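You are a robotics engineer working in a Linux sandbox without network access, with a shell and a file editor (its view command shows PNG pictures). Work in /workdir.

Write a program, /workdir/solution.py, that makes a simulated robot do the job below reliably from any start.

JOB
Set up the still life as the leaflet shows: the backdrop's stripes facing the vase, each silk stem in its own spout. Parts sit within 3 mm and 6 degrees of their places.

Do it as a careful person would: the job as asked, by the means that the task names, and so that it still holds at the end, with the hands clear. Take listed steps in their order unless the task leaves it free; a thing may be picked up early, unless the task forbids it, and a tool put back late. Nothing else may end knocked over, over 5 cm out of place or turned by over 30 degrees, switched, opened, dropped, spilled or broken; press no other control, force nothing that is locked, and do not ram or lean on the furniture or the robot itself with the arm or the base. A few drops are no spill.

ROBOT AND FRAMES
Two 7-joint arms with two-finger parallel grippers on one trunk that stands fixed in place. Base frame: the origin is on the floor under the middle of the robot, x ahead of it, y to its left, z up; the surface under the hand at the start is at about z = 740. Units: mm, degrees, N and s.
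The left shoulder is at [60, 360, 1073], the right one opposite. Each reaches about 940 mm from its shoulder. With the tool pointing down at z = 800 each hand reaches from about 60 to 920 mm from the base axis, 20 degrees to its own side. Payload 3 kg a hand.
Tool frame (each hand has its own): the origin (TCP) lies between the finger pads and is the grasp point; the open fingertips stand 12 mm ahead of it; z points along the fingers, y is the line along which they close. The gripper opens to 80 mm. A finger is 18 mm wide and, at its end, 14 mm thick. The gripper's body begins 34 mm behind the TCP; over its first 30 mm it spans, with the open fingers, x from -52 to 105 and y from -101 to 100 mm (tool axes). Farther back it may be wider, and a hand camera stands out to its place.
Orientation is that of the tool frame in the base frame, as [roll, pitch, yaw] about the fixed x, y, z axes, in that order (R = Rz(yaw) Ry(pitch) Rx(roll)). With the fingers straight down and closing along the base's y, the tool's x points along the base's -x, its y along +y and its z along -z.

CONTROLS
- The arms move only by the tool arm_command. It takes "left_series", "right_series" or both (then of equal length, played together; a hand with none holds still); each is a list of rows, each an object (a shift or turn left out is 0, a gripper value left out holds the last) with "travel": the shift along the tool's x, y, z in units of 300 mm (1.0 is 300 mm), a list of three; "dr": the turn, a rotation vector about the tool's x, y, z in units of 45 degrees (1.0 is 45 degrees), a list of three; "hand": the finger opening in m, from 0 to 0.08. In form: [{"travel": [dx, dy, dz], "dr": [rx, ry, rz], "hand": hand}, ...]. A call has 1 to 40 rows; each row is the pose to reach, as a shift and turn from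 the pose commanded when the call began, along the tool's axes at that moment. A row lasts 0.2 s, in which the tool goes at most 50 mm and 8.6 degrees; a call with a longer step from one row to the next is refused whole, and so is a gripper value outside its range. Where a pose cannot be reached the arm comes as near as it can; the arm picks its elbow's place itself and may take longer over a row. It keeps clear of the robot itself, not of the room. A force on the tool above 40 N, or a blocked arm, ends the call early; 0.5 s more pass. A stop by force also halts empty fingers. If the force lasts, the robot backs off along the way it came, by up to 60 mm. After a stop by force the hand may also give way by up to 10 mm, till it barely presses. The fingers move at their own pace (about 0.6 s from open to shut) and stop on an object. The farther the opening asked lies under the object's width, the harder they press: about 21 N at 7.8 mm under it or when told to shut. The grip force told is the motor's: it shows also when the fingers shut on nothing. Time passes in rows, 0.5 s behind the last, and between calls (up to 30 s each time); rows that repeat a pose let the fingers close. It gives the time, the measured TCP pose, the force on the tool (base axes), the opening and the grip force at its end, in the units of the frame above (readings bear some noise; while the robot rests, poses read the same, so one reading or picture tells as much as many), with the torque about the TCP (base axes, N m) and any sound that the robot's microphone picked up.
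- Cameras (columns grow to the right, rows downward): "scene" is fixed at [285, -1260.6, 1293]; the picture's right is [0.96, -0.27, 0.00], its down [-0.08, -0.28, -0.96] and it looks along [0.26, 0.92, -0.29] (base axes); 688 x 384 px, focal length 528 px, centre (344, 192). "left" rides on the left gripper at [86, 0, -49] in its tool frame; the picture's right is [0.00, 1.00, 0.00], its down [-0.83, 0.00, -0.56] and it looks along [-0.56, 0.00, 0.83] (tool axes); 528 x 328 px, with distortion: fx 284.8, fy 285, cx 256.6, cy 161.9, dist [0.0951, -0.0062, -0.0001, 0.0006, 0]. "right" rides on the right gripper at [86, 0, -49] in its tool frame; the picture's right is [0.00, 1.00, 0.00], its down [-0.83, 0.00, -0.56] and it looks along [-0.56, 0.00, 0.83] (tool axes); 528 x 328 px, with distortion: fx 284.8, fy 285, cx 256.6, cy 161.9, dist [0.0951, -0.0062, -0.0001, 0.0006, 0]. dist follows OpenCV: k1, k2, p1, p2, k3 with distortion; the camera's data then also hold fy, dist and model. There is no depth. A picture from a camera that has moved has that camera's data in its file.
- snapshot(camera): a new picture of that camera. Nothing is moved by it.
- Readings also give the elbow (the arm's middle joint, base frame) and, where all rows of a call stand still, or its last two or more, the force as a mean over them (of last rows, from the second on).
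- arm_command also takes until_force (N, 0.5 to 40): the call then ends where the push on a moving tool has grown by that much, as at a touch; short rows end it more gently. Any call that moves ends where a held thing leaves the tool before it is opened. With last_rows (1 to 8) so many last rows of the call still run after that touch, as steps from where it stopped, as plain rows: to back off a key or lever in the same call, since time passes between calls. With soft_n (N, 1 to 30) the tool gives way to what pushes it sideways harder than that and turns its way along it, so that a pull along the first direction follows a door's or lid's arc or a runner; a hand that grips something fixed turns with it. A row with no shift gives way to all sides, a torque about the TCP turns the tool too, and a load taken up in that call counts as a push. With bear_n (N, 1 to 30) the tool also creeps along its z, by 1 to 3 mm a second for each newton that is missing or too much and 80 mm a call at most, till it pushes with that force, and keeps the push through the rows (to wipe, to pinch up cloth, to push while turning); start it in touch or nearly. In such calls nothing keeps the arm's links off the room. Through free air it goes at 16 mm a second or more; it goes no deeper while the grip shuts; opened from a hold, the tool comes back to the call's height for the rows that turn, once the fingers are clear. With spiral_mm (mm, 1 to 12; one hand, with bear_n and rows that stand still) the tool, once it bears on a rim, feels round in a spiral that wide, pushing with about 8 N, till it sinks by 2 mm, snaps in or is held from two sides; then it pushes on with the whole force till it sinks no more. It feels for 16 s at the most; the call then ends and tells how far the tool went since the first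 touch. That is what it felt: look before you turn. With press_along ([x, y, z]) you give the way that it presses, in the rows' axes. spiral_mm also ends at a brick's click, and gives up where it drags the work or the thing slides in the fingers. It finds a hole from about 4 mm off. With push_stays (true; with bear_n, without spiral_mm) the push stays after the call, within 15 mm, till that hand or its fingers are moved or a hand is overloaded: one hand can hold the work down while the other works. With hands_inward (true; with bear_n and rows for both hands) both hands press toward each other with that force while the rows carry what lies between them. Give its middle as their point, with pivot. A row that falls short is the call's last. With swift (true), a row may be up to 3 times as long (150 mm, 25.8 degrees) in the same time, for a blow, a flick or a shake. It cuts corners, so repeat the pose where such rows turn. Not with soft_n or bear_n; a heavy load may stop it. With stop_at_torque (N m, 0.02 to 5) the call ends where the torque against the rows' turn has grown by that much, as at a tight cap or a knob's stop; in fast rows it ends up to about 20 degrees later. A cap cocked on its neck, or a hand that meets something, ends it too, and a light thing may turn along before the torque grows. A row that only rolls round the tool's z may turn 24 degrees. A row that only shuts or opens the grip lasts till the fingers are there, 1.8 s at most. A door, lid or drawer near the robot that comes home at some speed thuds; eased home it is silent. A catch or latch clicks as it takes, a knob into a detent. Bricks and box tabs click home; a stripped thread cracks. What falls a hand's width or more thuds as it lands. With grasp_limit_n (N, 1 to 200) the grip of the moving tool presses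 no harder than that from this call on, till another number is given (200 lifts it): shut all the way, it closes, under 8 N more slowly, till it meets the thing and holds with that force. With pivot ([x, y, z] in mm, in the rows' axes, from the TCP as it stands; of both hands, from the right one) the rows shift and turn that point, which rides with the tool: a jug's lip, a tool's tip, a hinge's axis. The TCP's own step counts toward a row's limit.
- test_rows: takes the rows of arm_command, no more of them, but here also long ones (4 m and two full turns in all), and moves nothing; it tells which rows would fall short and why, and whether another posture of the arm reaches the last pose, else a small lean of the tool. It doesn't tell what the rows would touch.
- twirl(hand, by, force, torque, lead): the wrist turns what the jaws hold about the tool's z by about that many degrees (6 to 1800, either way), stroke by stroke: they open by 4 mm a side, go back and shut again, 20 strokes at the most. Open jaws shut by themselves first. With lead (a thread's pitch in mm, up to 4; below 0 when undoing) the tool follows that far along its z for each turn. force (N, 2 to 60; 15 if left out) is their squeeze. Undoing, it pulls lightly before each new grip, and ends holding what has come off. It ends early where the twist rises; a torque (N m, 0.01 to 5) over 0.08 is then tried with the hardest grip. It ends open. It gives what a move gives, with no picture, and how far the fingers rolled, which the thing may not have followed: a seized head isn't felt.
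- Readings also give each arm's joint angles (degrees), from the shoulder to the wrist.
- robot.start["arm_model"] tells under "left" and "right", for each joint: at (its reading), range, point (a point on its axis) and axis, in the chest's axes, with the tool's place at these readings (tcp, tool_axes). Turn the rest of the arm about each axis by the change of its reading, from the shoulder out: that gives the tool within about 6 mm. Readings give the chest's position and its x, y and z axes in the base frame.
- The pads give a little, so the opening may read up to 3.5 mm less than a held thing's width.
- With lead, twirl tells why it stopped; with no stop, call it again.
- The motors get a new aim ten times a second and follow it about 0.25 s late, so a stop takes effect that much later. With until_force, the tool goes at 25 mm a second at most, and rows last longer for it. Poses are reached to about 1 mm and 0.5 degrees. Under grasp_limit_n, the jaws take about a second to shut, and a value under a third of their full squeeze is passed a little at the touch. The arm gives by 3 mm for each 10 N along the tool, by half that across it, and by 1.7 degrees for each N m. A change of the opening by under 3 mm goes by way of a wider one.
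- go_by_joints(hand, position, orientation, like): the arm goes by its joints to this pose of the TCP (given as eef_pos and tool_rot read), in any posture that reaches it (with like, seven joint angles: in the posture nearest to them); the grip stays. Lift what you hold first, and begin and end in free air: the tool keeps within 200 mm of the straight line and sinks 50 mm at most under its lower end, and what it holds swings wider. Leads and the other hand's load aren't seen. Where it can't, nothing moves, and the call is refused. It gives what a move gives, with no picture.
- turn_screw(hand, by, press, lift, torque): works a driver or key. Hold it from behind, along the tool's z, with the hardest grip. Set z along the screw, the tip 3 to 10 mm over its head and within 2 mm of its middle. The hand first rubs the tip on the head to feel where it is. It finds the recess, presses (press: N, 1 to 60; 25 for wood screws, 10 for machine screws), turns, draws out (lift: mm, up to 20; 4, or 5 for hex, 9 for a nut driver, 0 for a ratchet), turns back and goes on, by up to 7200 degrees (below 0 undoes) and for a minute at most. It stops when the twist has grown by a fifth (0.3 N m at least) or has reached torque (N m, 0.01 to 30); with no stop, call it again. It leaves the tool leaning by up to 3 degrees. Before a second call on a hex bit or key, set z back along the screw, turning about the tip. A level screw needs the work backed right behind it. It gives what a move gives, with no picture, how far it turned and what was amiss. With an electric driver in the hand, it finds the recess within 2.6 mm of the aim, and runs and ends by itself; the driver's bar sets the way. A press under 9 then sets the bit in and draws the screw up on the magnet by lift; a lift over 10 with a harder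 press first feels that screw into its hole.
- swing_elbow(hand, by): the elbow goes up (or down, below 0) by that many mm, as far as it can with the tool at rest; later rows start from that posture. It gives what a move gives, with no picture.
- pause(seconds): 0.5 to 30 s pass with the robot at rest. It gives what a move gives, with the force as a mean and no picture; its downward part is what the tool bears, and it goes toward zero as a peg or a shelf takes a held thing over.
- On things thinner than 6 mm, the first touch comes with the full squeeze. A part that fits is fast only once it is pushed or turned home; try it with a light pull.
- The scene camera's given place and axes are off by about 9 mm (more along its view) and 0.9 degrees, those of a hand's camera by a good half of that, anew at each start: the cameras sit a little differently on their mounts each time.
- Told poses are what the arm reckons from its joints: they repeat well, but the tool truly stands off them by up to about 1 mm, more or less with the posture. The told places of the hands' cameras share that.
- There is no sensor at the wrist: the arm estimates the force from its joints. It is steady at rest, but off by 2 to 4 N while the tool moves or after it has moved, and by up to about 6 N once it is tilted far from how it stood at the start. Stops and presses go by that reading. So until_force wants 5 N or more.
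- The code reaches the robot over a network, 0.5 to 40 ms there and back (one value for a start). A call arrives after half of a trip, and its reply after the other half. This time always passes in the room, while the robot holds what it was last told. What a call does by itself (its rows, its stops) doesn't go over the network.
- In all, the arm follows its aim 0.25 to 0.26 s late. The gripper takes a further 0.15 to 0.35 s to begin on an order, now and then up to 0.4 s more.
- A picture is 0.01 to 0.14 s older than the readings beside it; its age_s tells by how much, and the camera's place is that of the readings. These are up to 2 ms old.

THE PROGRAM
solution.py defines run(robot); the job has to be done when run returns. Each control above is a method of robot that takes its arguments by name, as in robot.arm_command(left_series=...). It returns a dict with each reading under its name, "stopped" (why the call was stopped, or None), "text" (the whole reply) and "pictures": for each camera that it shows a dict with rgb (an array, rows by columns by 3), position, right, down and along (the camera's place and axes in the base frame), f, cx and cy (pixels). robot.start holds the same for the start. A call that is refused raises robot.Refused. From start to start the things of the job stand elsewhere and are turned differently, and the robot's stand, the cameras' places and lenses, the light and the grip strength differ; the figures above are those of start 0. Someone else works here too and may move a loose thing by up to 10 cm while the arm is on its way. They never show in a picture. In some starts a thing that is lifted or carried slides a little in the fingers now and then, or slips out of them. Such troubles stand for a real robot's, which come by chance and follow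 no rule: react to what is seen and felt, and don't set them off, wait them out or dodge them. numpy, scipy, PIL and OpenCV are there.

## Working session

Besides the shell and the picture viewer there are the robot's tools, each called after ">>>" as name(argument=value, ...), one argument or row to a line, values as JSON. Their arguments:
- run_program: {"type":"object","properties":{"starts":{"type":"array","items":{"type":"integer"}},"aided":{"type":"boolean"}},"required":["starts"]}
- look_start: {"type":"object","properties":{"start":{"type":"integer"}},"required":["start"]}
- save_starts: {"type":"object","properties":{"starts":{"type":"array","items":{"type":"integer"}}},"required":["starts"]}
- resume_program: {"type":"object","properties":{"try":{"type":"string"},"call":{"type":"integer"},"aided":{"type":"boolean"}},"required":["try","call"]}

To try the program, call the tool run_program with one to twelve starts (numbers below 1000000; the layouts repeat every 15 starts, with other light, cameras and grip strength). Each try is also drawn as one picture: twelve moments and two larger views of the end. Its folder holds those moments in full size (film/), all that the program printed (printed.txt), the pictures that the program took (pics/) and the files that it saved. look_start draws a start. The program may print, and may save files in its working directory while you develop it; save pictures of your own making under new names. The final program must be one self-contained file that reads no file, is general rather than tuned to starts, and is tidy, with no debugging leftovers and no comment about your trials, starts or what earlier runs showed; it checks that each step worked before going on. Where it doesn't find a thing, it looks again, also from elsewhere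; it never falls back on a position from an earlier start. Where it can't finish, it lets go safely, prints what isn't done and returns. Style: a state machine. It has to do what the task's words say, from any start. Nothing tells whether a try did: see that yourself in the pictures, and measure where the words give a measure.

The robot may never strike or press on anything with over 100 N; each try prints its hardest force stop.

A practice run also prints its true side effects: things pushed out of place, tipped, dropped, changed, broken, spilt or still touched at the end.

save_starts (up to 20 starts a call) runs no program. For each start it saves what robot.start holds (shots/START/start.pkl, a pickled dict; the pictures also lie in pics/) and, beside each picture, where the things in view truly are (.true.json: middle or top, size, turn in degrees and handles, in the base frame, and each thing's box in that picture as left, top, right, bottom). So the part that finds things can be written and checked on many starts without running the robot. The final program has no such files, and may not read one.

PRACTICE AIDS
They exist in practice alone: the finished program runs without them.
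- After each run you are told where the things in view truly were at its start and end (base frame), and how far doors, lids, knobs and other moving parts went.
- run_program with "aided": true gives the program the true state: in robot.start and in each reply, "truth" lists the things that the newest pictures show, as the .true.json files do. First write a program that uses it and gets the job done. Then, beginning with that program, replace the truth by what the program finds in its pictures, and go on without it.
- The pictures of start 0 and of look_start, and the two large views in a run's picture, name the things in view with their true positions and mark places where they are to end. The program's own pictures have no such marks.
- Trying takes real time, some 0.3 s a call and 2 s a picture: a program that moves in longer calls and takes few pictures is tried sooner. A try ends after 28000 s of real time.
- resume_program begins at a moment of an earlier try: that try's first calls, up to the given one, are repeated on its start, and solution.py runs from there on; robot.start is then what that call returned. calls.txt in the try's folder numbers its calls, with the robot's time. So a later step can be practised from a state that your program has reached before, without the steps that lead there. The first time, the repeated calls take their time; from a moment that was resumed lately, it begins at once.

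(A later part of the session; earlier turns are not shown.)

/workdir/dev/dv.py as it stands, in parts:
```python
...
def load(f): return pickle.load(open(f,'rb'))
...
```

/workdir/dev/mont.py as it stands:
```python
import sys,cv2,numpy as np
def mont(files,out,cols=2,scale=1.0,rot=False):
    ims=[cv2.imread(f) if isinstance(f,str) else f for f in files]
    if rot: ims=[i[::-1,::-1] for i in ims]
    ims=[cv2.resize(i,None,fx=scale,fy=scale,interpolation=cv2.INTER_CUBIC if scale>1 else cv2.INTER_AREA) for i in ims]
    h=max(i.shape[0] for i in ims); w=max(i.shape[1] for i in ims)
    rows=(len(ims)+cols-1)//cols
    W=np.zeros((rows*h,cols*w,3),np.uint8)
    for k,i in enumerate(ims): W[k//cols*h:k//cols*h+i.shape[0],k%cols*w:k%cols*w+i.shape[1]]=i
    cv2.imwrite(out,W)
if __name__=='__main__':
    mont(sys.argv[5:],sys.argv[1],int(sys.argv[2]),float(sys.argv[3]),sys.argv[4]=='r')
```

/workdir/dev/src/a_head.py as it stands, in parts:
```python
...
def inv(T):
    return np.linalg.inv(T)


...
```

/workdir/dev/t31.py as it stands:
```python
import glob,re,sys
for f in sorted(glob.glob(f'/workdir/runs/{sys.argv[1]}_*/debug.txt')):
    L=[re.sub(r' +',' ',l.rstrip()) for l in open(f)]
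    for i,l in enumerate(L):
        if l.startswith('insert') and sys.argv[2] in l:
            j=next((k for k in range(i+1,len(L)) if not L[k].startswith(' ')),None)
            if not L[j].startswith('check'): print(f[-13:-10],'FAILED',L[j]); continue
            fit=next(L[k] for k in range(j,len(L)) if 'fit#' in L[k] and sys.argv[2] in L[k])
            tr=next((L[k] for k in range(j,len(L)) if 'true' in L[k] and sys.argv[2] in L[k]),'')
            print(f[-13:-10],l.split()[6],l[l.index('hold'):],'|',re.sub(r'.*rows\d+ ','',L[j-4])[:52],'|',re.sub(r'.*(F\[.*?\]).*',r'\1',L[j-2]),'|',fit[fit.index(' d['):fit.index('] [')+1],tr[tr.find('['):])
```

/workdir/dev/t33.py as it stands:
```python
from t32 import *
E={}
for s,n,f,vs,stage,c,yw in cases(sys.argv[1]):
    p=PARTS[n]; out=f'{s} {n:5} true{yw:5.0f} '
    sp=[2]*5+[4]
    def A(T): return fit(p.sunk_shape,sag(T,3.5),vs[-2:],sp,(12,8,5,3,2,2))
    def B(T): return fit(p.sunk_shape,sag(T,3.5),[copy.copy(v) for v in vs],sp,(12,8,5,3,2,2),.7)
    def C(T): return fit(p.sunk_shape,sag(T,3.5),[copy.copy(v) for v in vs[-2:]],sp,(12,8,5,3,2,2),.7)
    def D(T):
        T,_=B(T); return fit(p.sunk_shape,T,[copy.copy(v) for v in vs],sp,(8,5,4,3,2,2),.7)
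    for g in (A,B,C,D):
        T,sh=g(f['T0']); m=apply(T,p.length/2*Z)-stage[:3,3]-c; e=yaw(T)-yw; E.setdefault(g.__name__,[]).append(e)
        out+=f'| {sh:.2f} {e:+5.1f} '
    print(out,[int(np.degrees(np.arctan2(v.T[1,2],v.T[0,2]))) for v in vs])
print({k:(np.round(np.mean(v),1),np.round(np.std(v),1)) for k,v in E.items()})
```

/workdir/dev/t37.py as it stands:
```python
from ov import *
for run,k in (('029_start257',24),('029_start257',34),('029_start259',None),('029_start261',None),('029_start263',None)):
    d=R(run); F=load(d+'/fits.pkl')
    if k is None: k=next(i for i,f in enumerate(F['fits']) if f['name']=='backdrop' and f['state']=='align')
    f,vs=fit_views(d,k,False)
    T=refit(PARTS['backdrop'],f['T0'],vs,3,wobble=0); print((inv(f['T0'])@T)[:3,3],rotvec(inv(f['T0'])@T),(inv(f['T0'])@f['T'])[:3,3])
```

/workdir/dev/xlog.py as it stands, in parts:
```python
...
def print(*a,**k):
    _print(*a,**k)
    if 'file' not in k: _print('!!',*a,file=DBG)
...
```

```bash
cd /workdir/dev; cat src/h_*.py
```

```text
# ---------------------------------------------------------------- the job

class Job(Planner):
    """The state machine. Each state is a method that does one step, checks it and returns the next state."""

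    MOST_MOVES, MOST_SEARCHES, MOST_TROUBLES = 14, 9, 40

    def __init__(self, robot):
        super().__init__(robot)
        self.robot = robot
        self.calibrated, self.reviewed, self.amiss = [], False, None
        self.move, self.holding, self.way_back = None, False, []
        self.views, self.hints = [], []
        self.moves = self.searches = self.troubles = self.entries = 0

    def run(self):
        state = self.survey
        while state:
            try:
                state = state()
            except (Trouble, self.robot.Refused) as why:
                print(f"{state.__name__}: {why}")
                self.troubles += 1
                state = self.recover if self.troubles < self.MOST_TROUBLES else self.finish

    # ------------------------------------------------ finding and choosing

    def survey(self):
        if self.stage is None:
            self.find_stage()
        for arm in self.arms.values():
            if arm.name not in self.calibrated:
                self.views += self.calibrate(arm)
                self.calibrated.append(arm.name)
        return self.search

    def search(self):
        """Looks for the parts whose places are unknown: where there is a hint of one, else all over the table."""
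        missing = [name for name in PARTS if name not in self.places]
        self.searches += 1
        if self.hints:
            spot = self.hints.pop(0)
            self.views += self.look_round(self.nearest_arm(spot), spot[None], 300, count=3)
            self.identify(missing, self.views)
        else:
            self.searching = True
            views = self.overview(20 * (self.searches > 1))
            self.views = self.views[-20:] + views
            self.identify(missing, self.views)
            if any(name not in self.places for name in STEMS):
                self.hints = green_spots(views, self.stage, self.places)
        return self.choose

    def choose(self):
        """Takes the leaflet's next step, or what has to be done to make way for it."""
        missing = [name for name in PARTS if name not in self.places]
        if missing and self.searches < self.MOST_SEARCHES:
            return self.search
        self.searching, self.views, self.hints, self.move = False, [], [], None
        name = next((name for name in PARTS if not self.is_seated(name)), None)
        if name is None:
            return self.finish if self.reviewed else self.review
        self.moves += 1
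        if name in missing or self.moves > self.MOST_MOVES:
            return self.finish
        self.move = self.next_move(name)
        return self.inspect_part

    def inspect_part(self):
        """Measures the part from close by and plans again for the place found."""
        name, arm = self.move.name, self.move.arm
        self.views = self.inspect(name, arm)
        if not self.views:
            return self.lose(name)
        if self.is_seated(name) and name != self.amiss:
            return self.choose
        move = self.plan(name, self.move.to_seat, [arm])
        if move is None or self.move.to_seat and any(self.plan(other, False) for other in self.in_the_way(name)):
            return self.choose
        self.move = move
        return self.fetch

    def lose(self, name, hint=None):
        """Forgets where a part is, and begins to search round that place."""
        print(f"the {name} is not where it should be")
        for arm in self.arms.values():
            self.park(arm)
        T = self.places.pop(name, None)
        spot = hint if T is None else apply(T, PARTS[name].middle)
        self.move, self.amiss, self.views, self.searches, self.searching = None, None, [], 0, True
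        self.hints = [np.r_[spot[:2], STAGE_HEIGHT + 10]]
        return self.search

    # ------------------------------------------------ taking and carrying

    def fetch(self):
        """Brings the hand before the part and has a last look at it."""
        move, arm = self.move, self.move.arm
        self.park(self.other(arm))
        arm.grip(move.grip.opening)
        self.travel(arm, move.posture, move.pick_path(move.start)[0])
        view, shape = self.clear_of_stems([self.look(arm)], move.name)[0], self.shape_of(move.name)
        told = view.T
        seen = refit(move.part, move.start, self.views + [view], 1.5, shape)
        met = [] if seen is None else edges_met(shape or move.part.shape, seen, view)
        if sum(met) < 5 + 0.25 * len(met):
            return self.lose(move.name)
        seen = told @ inv(view.T) @ seen
        if isinstance(move.part, Leaf):
            seen = min((seen @ twin for twin in move.part.twins), key=lambda T: gap(T, move.start)[1])
        move.start = self.places[move.name] = seen
        return self.grasp

    def travel(self, arm, posture, T):
        """Goes to a pose; a load stays low and over the board."""
        bounds = apply(self.stage, [(-150, -330, 0), (120, 330, 230)]) if self.holding else None
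        route = arm.route(posture, self.space(arm), bounds)
        if route is None:
            raise Trouble(f"the {arm.name} arm finds no free way")
        arm.travel(route, T)

    def grasp(self):
        move, arm, grip = self.move, self.move.arm, self.move.grip
        at = move.start @ move.hold
        self.tried[move.name].append(at)
        shifts = np.linspace(-2, 2, 9)
        outside = self.space(without=move.name).hand_room([at @ pose(s * Y) for s in shifts], finger_balls(grip.opening))
        aside = pose(shifts[np.argmax(np.minimum(outside, 3.3 - abs(shifts)) - 0.1 * abs(shifts))] * Y)
        _, ready, at, lifted = (T @ aside for T in move.pick_path(move.start))
        self.way_back = [ready]
        arm.slide(ready, ready @ pose(15 * Z), speed=80, hold=2)
        if arm.slide(arm.aiming_at(at), speed=25, hold=2, until_force=7):
            if gap(arm.T, at)[0] > 3:
                raise Trouble(f"the hand meets something on its way to the {move.name}")
            arm.slide(arm.T @ pose(-0.8 * Z), speed=10)
        if not grip.width[0] < arm.grip(grip.squeeze) < grip.width[1]:
            raise Trouble(f"the fingers read {arm.opening} mm on the {move.name}")
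        move.hold, self.holding, self.entries = inv(self.places.pop(move.name)) @ arm.T @ inv(aside), True, 0
        arm.load = move.part.balls_at(inv(move.hold))
        move.taken_at, move.reckoned, self.way_back = at, move.hold, [lifted]
        if move.to_seat and move.part.has_play and len(self.tried[move.name]) % 3:
            seat = self.nearest_seat(move.held)
            if gap(seat, move.held)[0] < 6 and self.has_room(seat):
                move.goal = seat
                return self.leave
        self.carry_along(lifted, speed=50)
        move.lifted_posture, self.way_back = arm.q, []
        return self.carry

    def still_held(self):
        return self.move.grip.width[0] < self.move.arm.opening < self.move.grip.width[1]

    def carry_along(self, *poses, **options):
        stopped = self.move.arm.slide(*poses, **options)
        if stopped or not self.still_held():
            raise Trouble(f"the {self.move.name} does not come along: {stopped}")

    def carry(self):
        move, arm = self.move, self.move.arm
        self.park(self.other(arm))
        move.to_seat = move.to_seat and self.aim_at_goal(move)
        if not move.to_seat and not self.aim_at_goal(move):
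            move.goal, move.posture = move.taken_at @ inv(move.hold), move.lifted_posture
        self.travel(arm, move.posture, move.place_path(move.goal)[0])
        if not self.still_held():
            raise Trouble(f"the {move.name} has slipped out")
        return self.align if move.to_seat else self.lay_down

    def lay_down(self):
        move, arm = self.move, self.move.arm
        arrival, over, at, _ = move.place_path(move.goal)
        self.way_back = [arrival]
        if arm.slide(over, at, speed=25, hold=2, until_force=6):
            arm.slide(shifted(arm.T, 0.7 * Z), speed=10)
        self.release()
        return self.choose if self.inspect(move.name, arm) else self.lose(move.name)

    def release(self):
        move, arm = self.move, self.move.arm
        self.places[move.name], self.holding, arm.load = move.held, False, NOTHING
        self.way_back = [arm.T @ pose(-50 * Z)]
        for opening in arm.opening + np.sign(move.grip.opening - arm.opening) * np.array(move.part.easing):
            arm.grip(opening)
        arm.grip(move.grip.opening)
        if arm.slide(*self.way_back, speed=50):
            raise Trouble(f"the hand does not come clear of the {move.name}")
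        self.way_back = []

    # ------------------------------------------------ seating

    def agree(self, name, views, loose=0.0):
        """Corrects the views so that all show the stage, or for a stem the lid, at one place; returns those that do."""
        base, shape, T = ("lid", PARTS["lid"].shape, self.base_of(name)) if name in STEMS else ("stage", STAGE, self.stage)
        loose, views = loose * (name in STEMS), self.clear_of_stems(views, name)
        T, _ = fit(shape, T, views, (loose, loose, 0, 0, 0, loose), wobble=1.2)
        views = [view for view in views if edges_met(shape, T, view).sum() > 35]
        if not views:
            raise Trouble(f"the {base} is not to be seen at its place")
        if loose:
            self.places[base] = T
        return views

    def measure_hold(self, views):
        move = self.move
        T = refit(move.part, move.held, views, 3, wobble=0)
        if T is None or len(views) < 2:
            raise Trouble(f"the {move.name} is not to be made out in the hand")
        T = min((T @ twin for twin in move.part.twins), key=lambda T: gap(T, move.held)[1])
        move.hold = inv(move.part.believed(T, move.arm.T @ inv(move.reckoned))) @ move.arm.T
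        move.arm.load = move.part.balls_at(inv(move.hold))
        move.goal = self.nearest_seat(move.goal)

    def nearest_seat(self, T):
        seats = self.goals(self.move.name, True)[0]
        if not len(seats):
            raise Trouble(f"the {self.move.part.base} has left its place")
        return min(seats, key=lambda seat: gap(seat, T)[1])

    def has_room(self, T):
        """Whether the hand fits in with the part at T."""
        return np.isfinite(crowding(self.space(), (T @ self.move.hold)[None], self.move.grip)[0])

    def align(self):
        """The other hand's camera watches from two sides while the part is brought in line over its seat."""
        move, arm, watcher = self.move, self.move.arm, self.other(self.move.arm)
        path = move.place_path(move.goal)
        postures = arm.trace(arm.q, [arm.T, *path])
        sweep = np.concatenate([arm.body(q) for q in ([arm.q] if postures is None else postures)])
        arm.settle()
        first = self.watch_seat(watcher, move.name, move.goal, Space(self.space().blocks, sweep))
        first = self.agree(move.name, first + [self.look(arm)], 1.0)
        self.measure_hold(first)
        first_tool = arm.T
        if not self.has_room(move.goal):
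            move.to_seat = False
            return self.carry
        self.way_back = [path[0]]
        for _ in range(4):
            self.carry_along(arm.aiming_at(move.place_path(move.goal)[1]), speed=20, hold=3, until_force=7)
            carried = [view.carried(arm.T @ inv(first_tool)) for view in first]
            self.measure_hold(self.agree(move.name, [self.look(watcher), self.look(arm)]) + carried[:1])
            distance, turned = gap(move.held, move.goal @ move.part.entry[0])
            if distance < 1.6 and turned < 1.5:
                return self.insert
        raise Trouble(f"the {move.name} does not come in line")

    def insert(self):
        """Leads the part in step by step; where it catches, it is drawn back and tried a little to the side."""
        move, arm, part = self.move, self.move.arm, self.move.part
        self.way_back = [move.goal @ part.entry[0] @ move.hold] + self.way_back
        for start, end in zip(part.entry, part.entry[1:]):
            goal = move.goal
            for nudge in [None, *part.nudges]:
                move.goal = goal if nudge is None else goal @ pose(nudge)
                before, after = (arm.aiming_at(move.goal @ step @ move.hold) for step in (start, end))
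                if nudge is not None:
                    self.carry_along(before, speed=15, hold=2)
                stopped = arm.slide(before, after, speed=9, hold=2, until_force=part.push)
                if not self.still_held():
                    raise Trouble(f"the {move.name} has slipped out")
                if not stopped or end is part.entry[-1] and gap(arm.T, after)[0] < part.slack:
                    break
            else:
                raise Trouble(f"the {move.name} does not go in")
        move.goal = move.held
        return self.leave

    def leave(self):
        """Brings the part, which is in its seat, to the pose in which it will stay, and lets go."""
        move, arm = self.move, self.move.arm
        arm.slide(arm.aiming_at(move.part.resting(move.goal) @ move.hold), speed=12, hold=2, until_force=move.part.push)
        self.release()
        return self.check

    def verify(self, name, views):
        """Measures a part in its seat, with more pictures while there is doubt; tells whether it is to be seen there."""
        part, seen = PARTS[name], False
        for arm in [None, *self.arms.values()]:
            if arm:
                self.park(self.other(arm))
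                views = views + self.watch_seat(arm, name, self.places[name])
            T = refit(part, self.places[name], self.agree(name, views), 2, part.sunk_shape, 0.7 * part.is_leaf)
            if T is not None:
                self.places[name], seen = T, True
                if self.is_seated(name):
                    break
        self.amiss = None if self.is_seated(name) else name
        return seen

    def check(self):
        """Looks whether the part has stayed in its seat."""
        move = self.move
        views = [self.look(move.arm)]
        self.park(move.arm)
        if not self.verify(move.name, views + self.watch_seat(self.other(move.arm), move.name, move.goal)):
            return self.lose(move.name)
        if self.is_seated(move.name):
            self.moves = self.searches = 0
            self.leeway[move.name] *= 1.4
        else:
            self.leeway[move.name] *= 1.12
        return self.choose

    def review(self):
        """A last look at the whole from either side; what has left its seat is taken up again."""
        self.reviewed, views = True, []
        for arm in self.arms.values():
            self.park(self.other(arm))
            views += self.watch(arm, apply(self.stage, lattice((-22, -70, 70), (-22, 70, 210), 70)), 270, 15, 70)
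        for name in ["backdrop", "lid", *STEMS]:
            if not self.verify(name, views):
                return self.lose(name)
            if not self.is_seated(name):
                break
        return self.choose

    # ------------------------------------------------ when something has gone wrong, and the end

    def recover(self):
        """Draws back, and goes on from what the fingers and the pictures tell."""
        if len(self.calibrated) < 2:
            return self.survey
        move, way_back, self.way_back = self.move, self.way_back, []
        if move is None:
            return self.choose
        arm = move.arm
        lost = self.holding and not self.still_held()
        if lost:
            self.holding, arm.load = False, NOTHING
        if way_back and not self.holding:
            arm.grip(move.grip.opening)
        if way_back:
            arm.slide(*way_back, speed=30)
        if lost:
            return self.lose(move.name, apply(move.held, move.part.middle))
        if self.holding:
            self.entries += 1
            self.failures[move.name, arm.name] += move.to_seat and self.entries == 3
            move.to_seat &= self.entries < 3
            return self.carry if self.entries < 8 else self.finish
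        return self.choose

    def let_go(self):
        """Lowers the part till it rests on something, and leaves it there."""
        arm = self.move.arm
        for _ in range(4):
            if arm.slide(shifted(arm.aim, -100 * Z), speed=25, until_force=6):
                break
        self.release()

    def finish(self):
        for arm in self.arms.values():
            try:
                if self.holding:
                    self.let_go()
                self.park(arm)
            except (Trouble, self.robot.Refused) as why:
                print(why)
        undone = [name for name in PARTS if self.stage is None or not self.is_seated(name)]
        print("Not in place: " + ", ".join(undone) if undone else "The still life is set up.")


def run(robot):
    Job(robot).run()
```

```bash
cd /workdir/dev; cat xlog.py; cat x12.py; cat t36.py
```

```text
import pickle,time,os,traceback
np.set_printoptions(suppress=True,precision=2,linewidth=200)
_T0=time.time(); FITS=[]; TRUTH={}; JOB=[None]; NAMES={id(STAGE):'stage',id(LEAFLET):'leaflet'}; NV=[0]
for _n,_p in PARTS.items(): NAMES[id(_p.sunk_shape)]=_n+"_seated"; NAMES[id(getattr(_p,"mouth",0))]="mouth"; NAMES[id(_p.shape)]=_n
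def _d(*a): print('  .',*a,file=DBG); DBG.flush()
DBG=open('debug.txt','w')
_print=print
def print(*a,**k):
    _print(*a,**k)
    if 'file' not in k: _print('!!',*a,file=DBG)
def _rel(T):
    j=JOB[0]; T=T if j.stage is None else inv(j.stage)@T
    return f'{T[:3,3].round(1)} z{T[:3,2].round(3)} y{T[:3,1].round(2)}'
def slim(v):
    d=dict(v.__dict__); d['channels']={}; d['raw']=v.raw.astype(np.uint8); d['open_to']=v.open_to.astype(np.float16); return d
_look=Arm.look
def _l(self,*a):
    v=_look(self,*a); v.hand=self.name; v.tool=self.T; v.n=NV[0]; NV[0]+=1
    pickle.dump(slim(v),open(f'v{v.n:03}.pkl','wb'))
    s=v.T[:3,2]; _d(f'view {v.n} {self.name} az{np.degrees(np.arctan2(s[1],s[0])):.0f} el{-np.degrees(np.arcsin(s[2])):.0f} eye',(v.eye-(0 if JOB[0].stage is None else JOB[0].stage[:3,3])).round())
    return v
Arm.look=_l
_fit=fit
def fit(shape,T,views,spread,*a,**k):
    before=[v.T for v in views]; r=_fit(shape,T,views,spread,*a,**k); nm=NAMES.get(id(shape),'rod')
    FITS.append(dict(name=nm,T0=T,T=r[0],share=r[1],views=[v.n for v in views],before=before,after=[v.T for v in views],white=[v.white for v in views],state=STATE[0]))
    if STATE[0] not in('survey','search'):
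        _d(f'fit#{len(FITS)-1} {nm} v{[v.n for v in views]} sh{r[1]:.2f} met{[int(edges_met(shape,r[0],v).sum()) for v in views]} d{(inv(T)@r[0])[:3,3].round(1)} r{rotvec(inv(T)@r[0]).round(1)}',_rel(r[0]))
    return r
STATE=['']; CALLS=[0]; LAST=[0]
STEP=['']; AIDED=[False]; LOGGED={}
FULL=dict(backdrop='striped backdrop',vase='flat vase',lid='five spout lid',sprig='silk leaf sprig',fern='silk fern',rose='silk rose',daisy='silk daisy',poppy='silk poppy')
def note_truth(r):
    j=JOB[0]
    for t in r.get('truth') or []:
        TRUTH[t['name']]=t; AIDED[0]=True; n=t['name']; o=LOGGED.setdefault(n,t)
        if j.move and FULL[j.move.name]==n and STATE[0] not in('inspect_part','fetch','check'): LOGGED[n]=t
        elif j.stage is not None and (norm(np.subtract(o['centre'],t['centre']))>1.2 or n in('silk fern','silk leaf sprig') and abs(o['yaw']-t['yaw'])>2):
            _d('MOVED',n,(np.array(o['centre'])-j.stage[:3,3]).round(1),o['yaw'],'->',(np.array(t['centre'])-j.stage[:3,3]).round(1),t['yaw'],t.get('tilt')); LOGGED[n]=t
class Spy:
    def __init__(s,r): s.r=r; s.Refused=r.Refused; s.start=r.start
    def __getattr__(s,n):
        f=getattr(s.r,n)
        def g(**k):
            CALLS[0]+=1; time_cpu=min(30,time.process_time()-LAST[0])
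            try: r=f(**k)
            except s.Refused as e: _d('REFUSED',n,str(e)[:150]); raise
            LAST[0]=time.process_time()
            note_truth(r)
            j=JOB[0]; m=j.move
            if n=='arm_command' and m and AIDED[0] and (m.part.is_leaf and STATE[0] in('grasp','leave') or m.name=='backdrop' and STATE[0]=='leave'):
                note_truth(s.r.snapshot(camera='scene')); CALLS[0]+=1; t=TRUTH.get(FULL[m.name]); j.readings.update({k_:v for k_,v in r.items() if k_!='pictures'})
                H=m.held; y=H[:3,1]*np.sign(H[1,1])
                if t: STEP[0]=f"T{(np.array(t['centre'])-j.stage[:3,3]).round(1)} yaw{t['yaw']:.0f} B{(apply(H,m.part.middle)-j.stage[:3,3]).round(1)} yaw{np.degrees(np.arctan2(-y[1],-y[0])):.0f}"
            if n=='arm_command':
                h='left' if 'left_series' in k else 'right'
                _d(f'#{CALLS[0]} cmd {h} rows{len(k[h+"_series"])} op{r[h+"_opening"]} F{r[h+"_contact_force"]}',STEP[0],(r.get('stopped') or '').replace('the force on the tool changed by as much as was asked','TOUCH').split(';')[0][:110],r.get('sound') or ''); STEP[0]=''
            elif n=='go_by_joints':
                a=JOB[0].arms[k['hand']]; q0,t0=a.q,a.readings['time']; a.note(r); extra=r['time']-t0-(time_cpu)-.7-abs(a.q-q0).max()/43; err=abs(a.q-k['like']).max()
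                if len(a.load) or err>6 or extra>1.5 or r.get('stopped') or r.get('sound'):
                    _d(f'#{CALLS[0]} swing {k["hand"]} to',apply(inv(JOB[0].stage)@a.T,a.load[:,:3].mean(0)).round() if len(a.load) else '',f'err{err:.0f} extra{extra:+.1f}','DETOUR' if extra>1.0 or err>10 else '',f'op{a.opening}',r.get('stopped') or '',r.get('sound') or '')
            elif r.get('stopped') or r.get('sound'): _d(f'#{CALLS[0]}',n,r.get('stopped'),r.get('sound'))
            return r
        return g
def _wrap(n):
    f=getattr(Job,n)
    def g(self):
        STATE[0]=n; m=self.move
        _print(f'{n} #{CALLS[0]} t{self.readings["time"]:.0f} r{time.time()-_T0:.0f} cpu{time.process_time():.0f}',f'{m.name} {m.arm.name} {"seat" if m.to_seat else "ASIDE"} c{m.cost:.0f} o{m.grip.opening} hold{m.hold[:3,3].round(1)} z{m.hold[:3,2].round(2)}' if m and n in('inspect_part','fetch','carry','insert') else '',file=DBG)
        if n=='choose':
            for k,T in self.places.items():
                if SEEN.get(k) is not T and (k not in SEEN or gap(SEEN[k],T)[0]>1): _d('place',k,_rel(T),'SEATED' if self.is_seated(k) else '',np.round(PARTS[k].misfit(T,self.seat_of(k)),1) if self.seat_of(k) is not None else '')
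                if SEEN.get(k) is not T and (k not in SEEN or gap(SEEN[k],T)[0]>1):
                    for nm,t in TRUTH.items():
                        if k in nm and not any(w in nm for w in ('holder','rack')) and not (k=='vase' and 'lid' in nm): _d('   true',nm,(np.array(t['centre'])-self.stage[:3,3]).round(1),t.get('yaw'),t.get('tilt'))
                SEEN[k]=T
        if n in('choose','finish'): pickle.dump(dict(fits=FITS,stage=self.stage,leaflet=self.leaflet,places=self.places),open('fits.pkl','wb'))
        if n=='choose': pickle.dump(dict(stage=self.stage,leaflet=self.leaflet,places=self.places,tried=self.tried,leeway=self.leeway,arms={h:(a.mount,a.white,a.home,a.aim) for h,a in self.arms.items()},model=self.robot.start['arm_model']),open(f'state{CALLS[0]:03}.pkl','wb'))
        return f(self)
    g.__name__=n; setattr(Job,n,g)
SEEN={}
for _n in 'survey search choose inspect_part fetch grasp carry lay_down align insert leave check review recover finish'.split(): _wrap(_n)
def run(robot):
    st=None
    if os.path.exists('/workdir/dev/resume.txt') and 'arm_model' not in robot.start:
        st=pickle.load(open(open('/workdir/dev/resume.txt').read().strip(),'rb')); robot.start['arm_model']=st['model']
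    j=JOB[0]=Job(Spy(robot))
    if st:
        j.stage,j.leaflet,j.places,j.tried=st['stage'],st['leaflet'],st['places'],st['tried']; j.calibrated=list(HANDS); j.leeway=st.get('leeway',j.leeway)
        for h,a in j.arms.items(): a.mount,a.white,a.home,a.aim=st['arms'][h]
        j.survey=j.choose
    try: j.run()
    except Exception: print(traceback.format_exc())
    pickle.dump(dict(fits=FITS,stage=j.stage,leaflet=j.leaflet,places=j.places),open('fits.pkl','wb'))
    _print('stage',j.stage[:3,3],'calls',CALLS[0],'real',round(time.time()-_T0))


def _leave(self):
    m,arm,R=self.move,self.move.arm,self.robot.r; rng=np.random.default_rng(int(self.stage[0,3]*100)); out=[]
    G=self.seat_of('backdrop'); G=pose((G[0,3],m.goal[1,3],G[2,3]),G[:3,:3]); hold=m.hold
    hold=inv(pose((G[0,3]+(m.held[0,3]-G[0,3]),m.held[1,3],G[2,3]),m.held[:3,:3]))@arm.T
    def tx():
        note_truth(R.snapshot(camera='scene')); return TRUTH['striped backdrop']['centre'][0]
    for k in range(48):
        top=[0,.4,.8,1.5][k%4]; foot=0; first=[5.5,3.3][k//4%2]; relieve=k//8%2; sg=[1,-1][k//16%2]
        P=G
        arm.slide(shifted(arm.aim,3*Z),arm.aiming_at(shifted(P,3*Z)@hold),speed=15,hold=1)
        arm.slide(arm.aiming_at(shifted(P,-1.5*Z)@hold),speed=9,hold=2,until_force=7)
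        F=self.readings[arm.name+'_contact_force']
        arm.slide(arm.aiming_at(shifted(G@pose(R=turn(Z,sg*top)),(0 if relieve else -1)*Z)@hold),speed=5,hold=2); F=self.readings[arm.name+'_wrist_torque']
        o0=arm.opening; ttop=apply(inv(G)@arm.T@inv(hold),228*Z)[0]; ops=[]
        for o in ((first,first+3.3,26) if first>4 else (26,)): ops.append(arm.grip(o))
        arm.note(R.pause(seconds=8)); x=tx()
        out.append(dict(top=top,foot=foot,first=first,relieve=relieve,x=x,o0=o0,ops=ops,ttop=ttop,F=F,slot=G[0,3]))
        pickle.dump(out,open('card.pkl','wb'))
        arm.slide(arm.aiming_at(G@hold),speed=12,hold=2); arm.grip(12); arm.grip(0)
    arm.grip(26); self.holding=False
    return None
Job.leave=_leave
import pickle,glob,numpy as np,sys
rows=[]
for f in sorted(glob.glob(f'/workdir/runs/{sys.argv[1]}_*/card.pkl')):
    o=pickle.load(open(f,'rb')); true={'257':813,'259':713,'261':663,'263':713}[f[-12:-9]]
    print(f[-12:-9],len(o),'slot est',round(o[0]['slot']-true,2),'o0',o[0]['o0'],o[0]['ops'],o[1]['ops'])
    for first in sorted({r['first'] for r in o}):
        print('  ',first,' | '.join(f'{top:+.1f}: '+''.join('0' if r['x']==true else '+' if r['x']>true+1 else '-' if r['x']<true-1 else 'p' if r['x']>true else 'm' for r in sorted(o,key=lambda r:r['foot']) if r['top']==top and r['first']==first) for top in sorted({r['top'] for r in o})))
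    rows+=[dict(r,d=r['x']-true) for r in o]
for k in ('top','foot','first','relieve'):
    print(k,[(v,f"{np.mean([abs(r['d'])<=1 for r in rows if r[k]==v]):.2f}",f"+{np.mean([r['d']>1 for r in rows if r[k]==v]):.2f}") for v in sorted({float(r[k]) for r in rows})])
```

>>> run_program(
  starts=[257,259,261,263],
  aided=true,
)

```text
start 257: the program ran to its end; ended at 1182 s after 583 calls; force stops 0; side effects: none; picture: runs/030_start257/film.png
truly, at the start (base frame, mm): striped backdrop middle [705.0, 365.0, 877.0], turned 0.0 degrees; flat vase middle [769.0, -263.0, 796.0], turned 178.0 degrees; five spout lid middle [544.0, -181.0, 776.0], turned -120.0 degrees; silk fern middle [765.0, 250.0, 835.0], turned -90.0 degrees; silk daisy middle [569.0, 177.0, 759.0], turned -36.0 degrees; silk rose middle [587.0, 3.0, 765.0], turned -141.0 degrees; silk poppy middle [587.0, 74.0, 758.0], turned -179.0 degrees; silk leaf sprig middle [644.0, 250.0, 834.0], turned -90.0 degrees; still life board middle [705.0, 25.0, 766.0], turned -90.0 degrees
truly, at the end (base frame, mm): striped backdrop middle [808.0, 25.0, 893.0], turned -90.0 degrees; flat vase middle [769.0, -263.0, 796.0], turned 178.0 degrees; five spout lid middle [544.0, -181.0, 776.0], turned -120.0 degrees; silk fern middle [765.0, 250.0, 835.0], turned -90.0 degrees; silk daisy middle [569.0, 177.0, 759.0], turned -36.0 degrees; silk rose middle [587.0, 4.0, 765.0], turned -140.0 degrees; silk poppy middle [587.0, 74.0, 758.0], turned -179.0 degrees; still life board middle [705.0, 25.0, 766.0], turned -90.0 degrees; still life stage middle [754.0, 25.0, 771.0], turned -90.0 degrees; flower leaflet middle [1048.0, -230.0, 873.0], turned -83.0 degrees
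stage [755.    24.72 768.23] calls 487 real 1180

start 259: the program ran to its end; ended at 1187 s after 581 calls; force stops 0; side effects: none; picture: runs/030_start259/film.png
truly, at the start (base frame, mm): striped backdrop middle [605.0, 415.0, 877.0], turned 0.0 degrees; flat vase middle [476.0, -116.0, 796.0], turned 132.0 degrees; five spout lid middle [499.0, -245.0, 776.0], turned -159.0 degrees; silk fern middle [665.0, 300.0, 835.0], turned -90.0 degrees; silk daisy middle [686.0, 497.0, 753.0], turned 89.0 degrees; silk rose middle [474.0, 199.0, 759.0], turned 107.0 degrees; silk poppy middle [755.0, 367.0, 759.0], turned -171.0 degrees; silk leaf sprig middle [544.0, 300.0, 834.0], turned -90.0 degrees; still life stage middle [655.0, 75.0, 771.0], turned -90.0 degrees; still life board middle [605.0, 75.0, 766.0], turned -90.0 degrees
truly, at the end (base frame, mm): striped backdrop middle [718.0, 75.0, 893.0], turned -90.0 degrees; flat vase middle [476.0, -116.0, 796.0], turned 132.0 degrees; five spout lid middle [499.0, -245.0, 776.0], turned -160.0 degrees; silk fern middle [665.0, 300.0, 835.0], turned -90.0 degrees; silk daisy middle [686.0, 497.0, 753.0], turned 89.0 degrees; silk rose middle [474.0, 199.0, 759.0], turned 102.0 degrees; silk poppy middle [755.0, 366.0, 759.0], turned -171.0 degrees; silk leaf sprig middle [544.0, 300.0, 834.0], turned -90.0 degrees; still life board middle [605.0, 75.0, 766.0], turned -90.0 degrees; still life stage middle [655.0, 75.0, 771.0], turned -90.0 degrees; flower leaflet middle [898.0, -189.0, 873.0], turned -91.0 degrees
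stage [654.99  74.29 768.27] calls 485 real 1202

start 261: the program ran to its end; ended at 1181 s after 579 calls; force stops 0; side effects: none; picture: runs/030_start261/film.png
truly, at the start (base frame, mm): striped backdrop middle [555.0, 415.0, 877.0], turned 0.0 degrees; flat vase middle [613.0, -291.0, 796.0], turned 86.0 degrees; silk fern middle [615.0, 300.0, 835.0], turned -90.0 degrees; silk daisy middle [397.0, 97.0, 759.0], turned -47.0 degrees; silk rose middle [647.0, 371.0, 819.0], turned -174.0 degrees; silk poppy middle [388.0, 143.0, 759.0], turned 60.0 degrees; silk leaf sprig middle [494.0, 300.0, 834.0], turned -90.0 degrees; still life stage middle [605.0, 75.0, 771.0], turned -90.0 degrees; still life board middle [555.0, 75.0, 766.0], turned -90.0 degrees; flower leaflet middle [881.0, -176.0, 873.0], turned -91.0 degrees
truly, at the end (base frame, mm): striped backdrop middle [660.0, 75.0, 893.0], turned -90.0 degrees; flat vase middle [613.0, -291.0, 796.0], turned 86.0 degrees; five spout lid middle [432.0, -243.0, 776.0], turned -118.0 degrees; silk daisy middle [396.0, 97.0, 759.0], turned -47.0 degrees; silk poppy middle [388.0, 143.0, 759.0], turned 60.0 degrees; still life board middle [555.0, 75.0, 766.0], turned -90.0 degrees; still life stage middle [605.0, 75.0, 771.0], turned -90.0 degrees; flower leaflet middle [881.0, -176.0, 873.0], turned -91.0 degrees
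stage [605.26  74.99 767.84] calls 483 real 1144

start 263: the program ran to its end; ended at 1234 s after 629 calls; force stops 0; side effects: none; picture: runs/030_start263/film.png
truly, at the start (base frame, mm): striped backdrop middle [605.0, 215.0, 877.0], turned 0.0 degrees; flat vase middle [742.0, -362.0, 796.0], turned -121.0 degrees; five spout lid middle [797.0, -223.0, 768.0], turned 89.0 degrees; silk fern middle [665.0, 100.0, 835.0], turned -90.0 degrees; silk daisy middle [425.0, -26.0, 753.0], turned 94.0 degrees; silk rose middle [829.0, 158.0, 751.0], turned 61.0 degrees; silk poppy middle [528.0, -142.0, 772.0], turned 142.0 degrees; silk leaf sprig middle [544.0, 100.0, 834.0], turned -90.0 degrees; still life stage middle [655.0, -125.0, 771.0], turned -90.0 degrees; still life board middle [605.0, -125.0, 766.0], turned -90.0 degrees; flower leaflet middle [947.0, -366.0, 873.0], turned -85.0 degrees
truly, at the end (base frame, mm): striped backdrop middle [713.0, -126.0, 893.0], turned -90.0 degrees; flat vase middle [742.0, -362.0, 796.0], turned -121.0 degrees; five spout lid middle [653.0, -337.0, 776.0], turned 42.0 degrees; silk fern middle [665.0, 100.0, 835.0], turned -90.0 degrees; silk daisy middle [427.0, -21.0, 753.0], turned 90.0 degrees; silk rose middle [830.0, 158.0, 751.0], turned 61.0 degrees; silk poppy middle [528.0, -142.0, 772.0], turned 142.0 degrees; silk leaf sprig middle [544.0, 100.0, 834.0], turned -90.0 degrees; still life board middle [605.0, -125.0, 766.0], turned -90.0 degrees; still life stage middle [655.0, -125.0, 771.0], turned -90.0 degrees; flower leaflet middle [947.0, -366.0, 873.0], turned -85.0 degrees
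carry: the right arm was stopped on its way: stopped (right hand): the held thing left the tool; the commanded pose is now the measured one
the lid is not where it should be
stage [ 654.68 -124.5   768.11] calls 533 real 1270
```

```bash
cd /workdir/dev; python3 t36.py 030; python3 t36.py 029
```

```text
257 48 slot est -0.0 o0 3.0 [5.8, 9.4, 26.5] [5.8, 9.4, 26.5]
   3.3 +0.0: ++mm-m | +0.4: 00m0+- | +0.8: -0+++m | +1.5: --0m+-
   5.5 +0.0: 0+m+++ | +0.4: -0+m0+ | +0.8: -0+mm+ | +1.5: -+mm-m
259 48 slot est -0.01 o0 2.7 [5.7, 9.2, 26.2] [5.7, 9.2, 26.2]
   3.3 +0.0: +00+++ | +0.4: ++--+- | +0.8: +-+0-+ | +1.5: +0-000
   5.5 +0.0: 000++0 | +0.4: +++0+0 | +0.8: 0+00+0 | +1.5: ++++++
261 48 slot est 0.26 o0 2.7 [5.4, 9.0, 26.0] [5.4, 8.8, 25.8]
   3.3 +0.0: mm-m+m | +0.4: m---++ | +0.8: 0++0-+ | +1.5: 000-+-
   5.5 +0.0: 0+++++ | +0.4: ++++0m | +0.8: +000p0 | +1.5: 00+000
263 48 slot est -0.32 o0 2.7 [5.5, 9.0, 26.0] [5.4, 8.9, 25.9]
   3.3 +0.0: ++0p0- | +0.4: 00p+-+ | +0.8: 0+--00 | +1.5: --0+00
   5.5 +0.0: --+-0- | +0.4: +-+-0- | +0.8: --+00- | +1.5: --++00
top [(0.0, '0.42', '+0.44'), (0.4, '0.33', '+0.42'), (0.8, '0.46', '+0.33'), (1.5, '0.46', '+0.29')]
foot [(0.0, '0.42', '+0.37')]
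first [(3.3, '0.42', '+0.32'), (5.5, '0.42', '+0.42')]
relieve [(0.0, '0.40', '+0.41'), (1.0, '0.44', '+0.33')]
257 90 slot est -0.07 o0 3.0 [3.9, 7.6, 25.5] [3.9, 7.6, 25.5]
   3.9 -2.4: 00-0-+ | -1.6: ---0-0 | -0.8: +0+0--- | +0.0: 0++-++0-+ | +0.8: 00-000-0 | +1.6: ++++++0-+
   5.5 -2.4: +---+---- | -1.6: ---+-- | -0.8: --- | +0.0: 0+-m+-+0+----0+- | +0.8: +0-++ | +1.6: +++0++
259 90 slot est 0.03 o0 2.7 [3.6, 7.3, 26.2] [3.8, 7.3, 26.2]
   3.9 -2.4: -----+-- | -1.6: ++++---+0--+ | -0.8: +++0---0 | +0.0: -+-00 | +0.8: ++++p--0- | +1.6: ++-++-
   5.5 -2.4: -+0- | -1.6: ----0 | -0.8: +0+000--- | +0.0: ++0-0++ | +0.8: ++++++++ | +1.6: ++++++++0
261 90 slot est 0.13 o0 2.7 [3.6, 7.0, 25.8] [3.4, 6.8, 25.8]
   3.9 -2.4: -0-+++-m- | -1.6: --+-+-- | -0.8: 0++0+-0 | +0.0: 00--00- | +0.8: +++0-++0--+++ | +1.6: +++++p+-
   5.5 -2.4: --0 | -1.6: -+-+-- | -0.8: 0-00-0----0 | +0.0: ++0-0+ | +0.8: ++00+ | +1.6: +++0+-++
263 90 slot est -0.21 o0 2.7 [3.4, 6.9, 25.9] [3.4, 6.9, 25.9]
   3.9 -2.4: -m+-0-+ | -1.6: ----0-+ | -0.8: 0+-m-0- | +0.0: 0-0+0-0-+-000-+ | +0.8: 0-0-- | +1.6: 0+00++p--
   5.5 -2.4: ------- | -1.6: --0-+- | -0.8: -00-p- | +0.0: 00-0p00- | +0.8: +++0++0++ | +1.6: +000
top [(-2.4, '0.17', '+0.19'), (-1.6, '0.11', '+0.24'), (-0.8, '0.38', '+0.19'), (0.0, '0.40', '+0.29'), (0.8, '0.27', '+0.53'), (1.6, '0.20', '+0.68')]
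foot [(-0.7, '0.27', '+0.37'), (0.0, '0.27', '+0.42'), (0.7, '0.25', '+0.26')]
first [(3.9, '0.28', '+0.34'), (5.5, '0.25', '+0.37')]
relieve [(0.0, '0.31', '+0.33'), (1.0, '0.22', '+0.38')]
```

```bash
cd /workdir/dev; cat t10.py; for f in t37.py t33.py t32.py t31.py; do echo "--- $f"; grep -l -i "skew" $f; done; grep -l -i skew *.py; cat t28.py | head -50; ls /workdir/shots/9 /workdir/shots/9/pics; ls -d /workdir/runs/*start9 /workdir/runs/*start249 2>/dev/null
```

```text
from dv import *
import sys
class FakeRobot:
    def __init__(s,k): s.start=load(f'/workdir/shots/{k}/start.pkl')
NM={'rose':'silk rose','daisy':'silk daisy','poppy':'silk poppy'}
LAY=load('layouts.pkl')
for k in map(int,sys.argv[1:]) if sys.argv[1:] else range(15):
    b=Planner(FakeRobot(k)); b.stage,b.leaflet,P=LAY[k]; b.places=dict(P); b.searching=False; txt=[]
    if k==12:
        b.places['daisy']=b.stage@pose((4,274.6,-13),axes((.973,-.225,.052),-Z)); b.places['poppy']=b.stage@pose((-71,386,-28),axes((.10,-.14,.985),-X))
    for name in PARTS:
        for _ in range(5):
            t=time.time()
            try: m=b.next_move(name)
            except Trouble as e: txt.append(f'FAIL {name}'); b.places[name]=b.seat_of(name); break
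            g=m.hold
            txt.append(f"{m.name}{'' if m.to_seat else '->ASIDE'} {m.arm.name[0]} {m.cost:.0f}"+(f" o{m.grip.opening} s{g[2,3]:.0f} b{-np.degrees(np.arcsin(g[2,2])):.0f}" if m.name in STEMS else '')+f" {time.time()-t:.0f}s")
            b.places[m.name]=m.goal
            if m.to_seat: break
    print(k,*txt,sep=' | ',flush=True)
--- t37.py
--- t33.py
--- t32.py
--- t31.py
t29.py
from dv import *
import sys
class FakeRobot:
    def __init__(s,k): s.start=load(f'/workdir/shots/{k}/start.pkl')
LAY=load('layouts.pkl')
def setup(k):
    b=Planner(FakeRobot(k)); b.stage,b.leaflet,P=LAY[k]; b.places=dict(P); b.searching=False
    if k==12:
        b.places['daisy']=b.stage@pose((4,274.6,-13),axes((.973,-.225,.052),-Z)); b.places['poppy']=b.stage@pose((-71,386,-28),axes((.10,-.14,.985),-X))
    return b
def diag(b,name,top=8):
    space=b.space(without=name); arms=list(b.arms.values())
    for gi,grip in enumerate(PARTS[name].grips):
        starts=b.places[name]@np.array(PARTS[name].twins)
        poses=(starts[None]@grip.holds[:,None]).reshape(-1,4,4)
        spare=np.max([a.chain.wrists(poses)[1] for a in arms],axis=0)
        ok=(poses[:,2,2]<.4)
        cr=np.full(len(poses),np.inf); cr[ok]=crowding(space,poses[ok],grip.opening)
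        print(name,'grip',gi,len(poses),'reach',(ok&(spare>4)).sum(),'free',np.isfinite(cr).sum(),'both',(np.isfinite(cr)&(spare>4)).sum(),'max spare of free',spare[np.isfinite(cr)].max() if np.isfinite(cr).any() else None)
        c=cr+2*np.maximum(0,20-spare)+np.repeat(grip.costs,len(starts))
        for k in np.argsort(c)[:top]:
            if np.isfinite(c[k]):
                g=grip.holds[k//len(starts)]; m=Move(name,b.arms['left'],grip,g,b.lift_of(name),False)
                path=m.pick_path(starts[k%len(starts)])
                q=b.arms['left'].chain.postures(poses[k]); 
                print('   c%.0f cr%.0f spare%.0f'%(c[k],cr[k],spare[k]),'s%.0f'%g[2,3],'z',poses[k][:3,2].round(2),'x',poses[k][:3,0].round(2),'nq',len(q),[len(b.arms['left'].chain.postures(T)) for T in path],'post',b.arms['left'].posture(path,space,b.arms['left'].home) is not None)
if __name__=='__main__':
    b=setup(9); diag(b,'rose')
    b=setup(12); b.places.pop('poppy'); diag(b,'daisy'); b.places['backdrop']=b.seat_of('backdrop'); diag(b,'daisy'); b.places.pop('fern'); print('no fern'); diag(b,'daisy')
/workdir/shots/9:
pics
start.pkl

/workdir/shots/9/pics:
000_left.json
000_left.png
000_left.true.json
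000_right.json
000_right.png
000_right.true.json
000_scene.json
000_scene.png
000_scene.true.json
/workdir/runs/012_start9
```

```bash
cd /workdir/dev; cat t29.py; cat dv.py | head -40; python3 - <<'E'
import pickle,numpy as np
np.set_printoptions(suppress=True,precision=2)
L=pickle.load(open('layouts.pkl','rb'))
st,lf,P=L[9]
print(st[:3,3]); print((np.linalg.inv(st)@lf))
for k,T in P.items(): T=np.linalg.inv(st)@T; print(k,T[:3,3],T[:3,2])
E
ls /workdir/runs/012_start9 | head -30
```

```text
from t28 import *
b=setup(9); name='rose'; part=PARTS[name]; space=b.space(without=name); arms=list(b.arms.values())
T0=b.places[name]; print((inv(b.stage)@T0)[:3].round(2))
space=space.around(apply(T0,[0*Z,140*Z]),260)
rolls=np.array([pose(R=turn(Z,r)) for r in range(0,360,3)])
for skew in (0,-20,-35,-50,-65,20,35,50,65):
    op=9+18*np.tan(np.radians(abs(skew)))+4.4*(1/np.cos(np.radians(skew))-1)
    res=[]
    for s in range(95,5,-6):
        c=apply(T0,s*Z); T=pose(c,turn(Z,skew))@pose(-c)@T0
        holds=np.array([g for g,_ in Stem.holds((s,),(0,),range(-48,49,6),(3,),(0,180))])
        poses=((T@rolls)[None]@holds[:,None]).reshape(-1,4,4)
        spare=np.max([a.chain.wrists(poses)[1] for a in arms],axis=0)
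        ok=(spare>8)&(poses[:,2,2]<-.5); poses=poses[ok]; spare=spare[ok]
        if not len(poses): continue
        f=space.hand_room(poses,finger_balls(op)); k=f>-4; poses,spare,f=poses[k],spare[k],f[k]
        if not len(poses): continue
        p=space.hand_room(poses,PALM); sc=np.minimum(f+2,p); k=np.argmax(sc)
        sw=min((space.distance(part.balls_at(pose(c,turn(Z,a))@pose(-c)@shifted(T0,4*Z))[:,:3])-part.balls[:,3]).min() for a in np.linspace(0,skew,6))
        res.append((sc[k],s,f[k],p[k],spare[k],poses[k][:3,2].round(2),poses[k][:3,0].round(2),sw))
    for r in sorted(res,key=lambda r:-r[0])[:2]: print(skew,'op%.0f'%op,'s',r[1],'finger%.1f palm%.1f spare%.0f'%r[2:5],r[5],r[6],'swing%.0f'%r[7])
import pickle,glob,json,os,time
for _f in sorted(glob.glob('/workdir/dev/src/[a-y]_*.py')): exec(compile(open(_f).read(),_f,'exec'))
np.set_printoptions(suppress=True,precision=2,linewidth=170)
from mont import mont
def load(f): return pickle.load(open(f,'rb'))
def draw(view,items,s=2,crop=None):
    im=cv2.resize(np.clip(view.raw,0,255).astype(np.uint8)[:,:,::-1],None,fx=s,fy=s,interpolation=cv2.INTER_CUBIC)
    allp=[]
    for shape,T in items:
        for pts,al,col,w in shape.features(view,T):
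            px=view.project(pts); px=px[view.shows(px,view.depth(pts))]; allp.append(px)
            for p in px: cv2.circle(im,tuple(np.round(((p+.5)*s-.5)*8).astype(int)),6,(0,0,255) if w==0 else (255,0,0),-1,cv2.LINE_AA,3)
    if crop:
        c=np.concatenate(allp); c=((c.min(0)+c.max(0))/2*s).astype(int); x=np.clip(c[0]-crop[0]//2,0,im.shape[1]-crop[0]); y=np.clip(c[1]-crop[1]//2,0,im.shape[0]-crop[1]); im=im[y:y+crop[1],x:x+crop[0]]
    return im
def rect(v,o,a,b,n,m,step):
    g=np.array(o,float)+np.arange(n)[None,:,None]*step*np.array(a,float)+np.arange(m)[:,None,None]*step*np.array(b,float)
    uv=v.project(g).astype(np.float32); return cv2.remap(np.clip(v.raw,0,255).astype(np.uint8),uv[...,0],uv[...,1],cv2.INTER_CUBIC)[:,:,::-1]
def grid(im,step,s=10):
    im=im.copy(); n=int(round(s/step)); o=im.copy()
    for k in range(0,im.shape[1],n): o[:,k]=(0,0,255) if k//n%5==0 else (255,255,0)
    for k in range(0,im.shape[0],n): o[k,:]=(0,0,255) if k//n%5==0 else (255,255,0)
    return cv2.addWeighted(im,.7,o,.3,0)
def shapefit(make,par,T,views,names=None,iters=4,reach=2.5,fixed=()):
    """offline: refine shape parameters"""
    par=np.array(par,float)
    for it in range(iters):
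        JJ=[];rr=[];ww=[]
        for v in views:
            base=list(make(par).features(v,T))
            alts=[]
            for k in range(len(par)):
                q=par.copy(); q[k]+=.05; alts.append(list(make(q).features(v,T)))
            for i,f in enumerate(base):
                pts,sl,off,st=feel_edges(v,*f,reach)
                if len(pts)==0: continue
                J=np.zeros((len(pts),len(par)))
                for k in range(len(par)):
                    P2,A2=alts[k][i][:2]
                    if len(P2)==0: continue
[753.9  -74.85 768.89]
[[   1.     -0.01    0.    152.48]
 [   0.01    1.     -0.   -268.54]
 [  -0.      0.      1.    -28.  ]
 [   0.      0.      0.      1.  ]]
backdrop [-49.84 334.29 -15.69] [0.   0.04 1.  ]
vase [-132.    -46.8   -16.53] [ 0.01 -0.    1.  ]
lid [ -32.14 -222.78  -13.35] [-0.    0.01  1.  ]
rose [116.42  91.54 -13.8 ] [0.21 0.98 0.06]
poppy [-254.49  120.38  -17.59] [0.97 0.15 0.16]
daisy [-239.91  -40.17  -20.56] [0.52 0.83 0.19]
sprig [-109.64  224.75   -8.86] [-0.02 -0.    1.  ]
fern [ 10.57 224.57 -12.93] [-0.01  0.    1.  ]
pics
```

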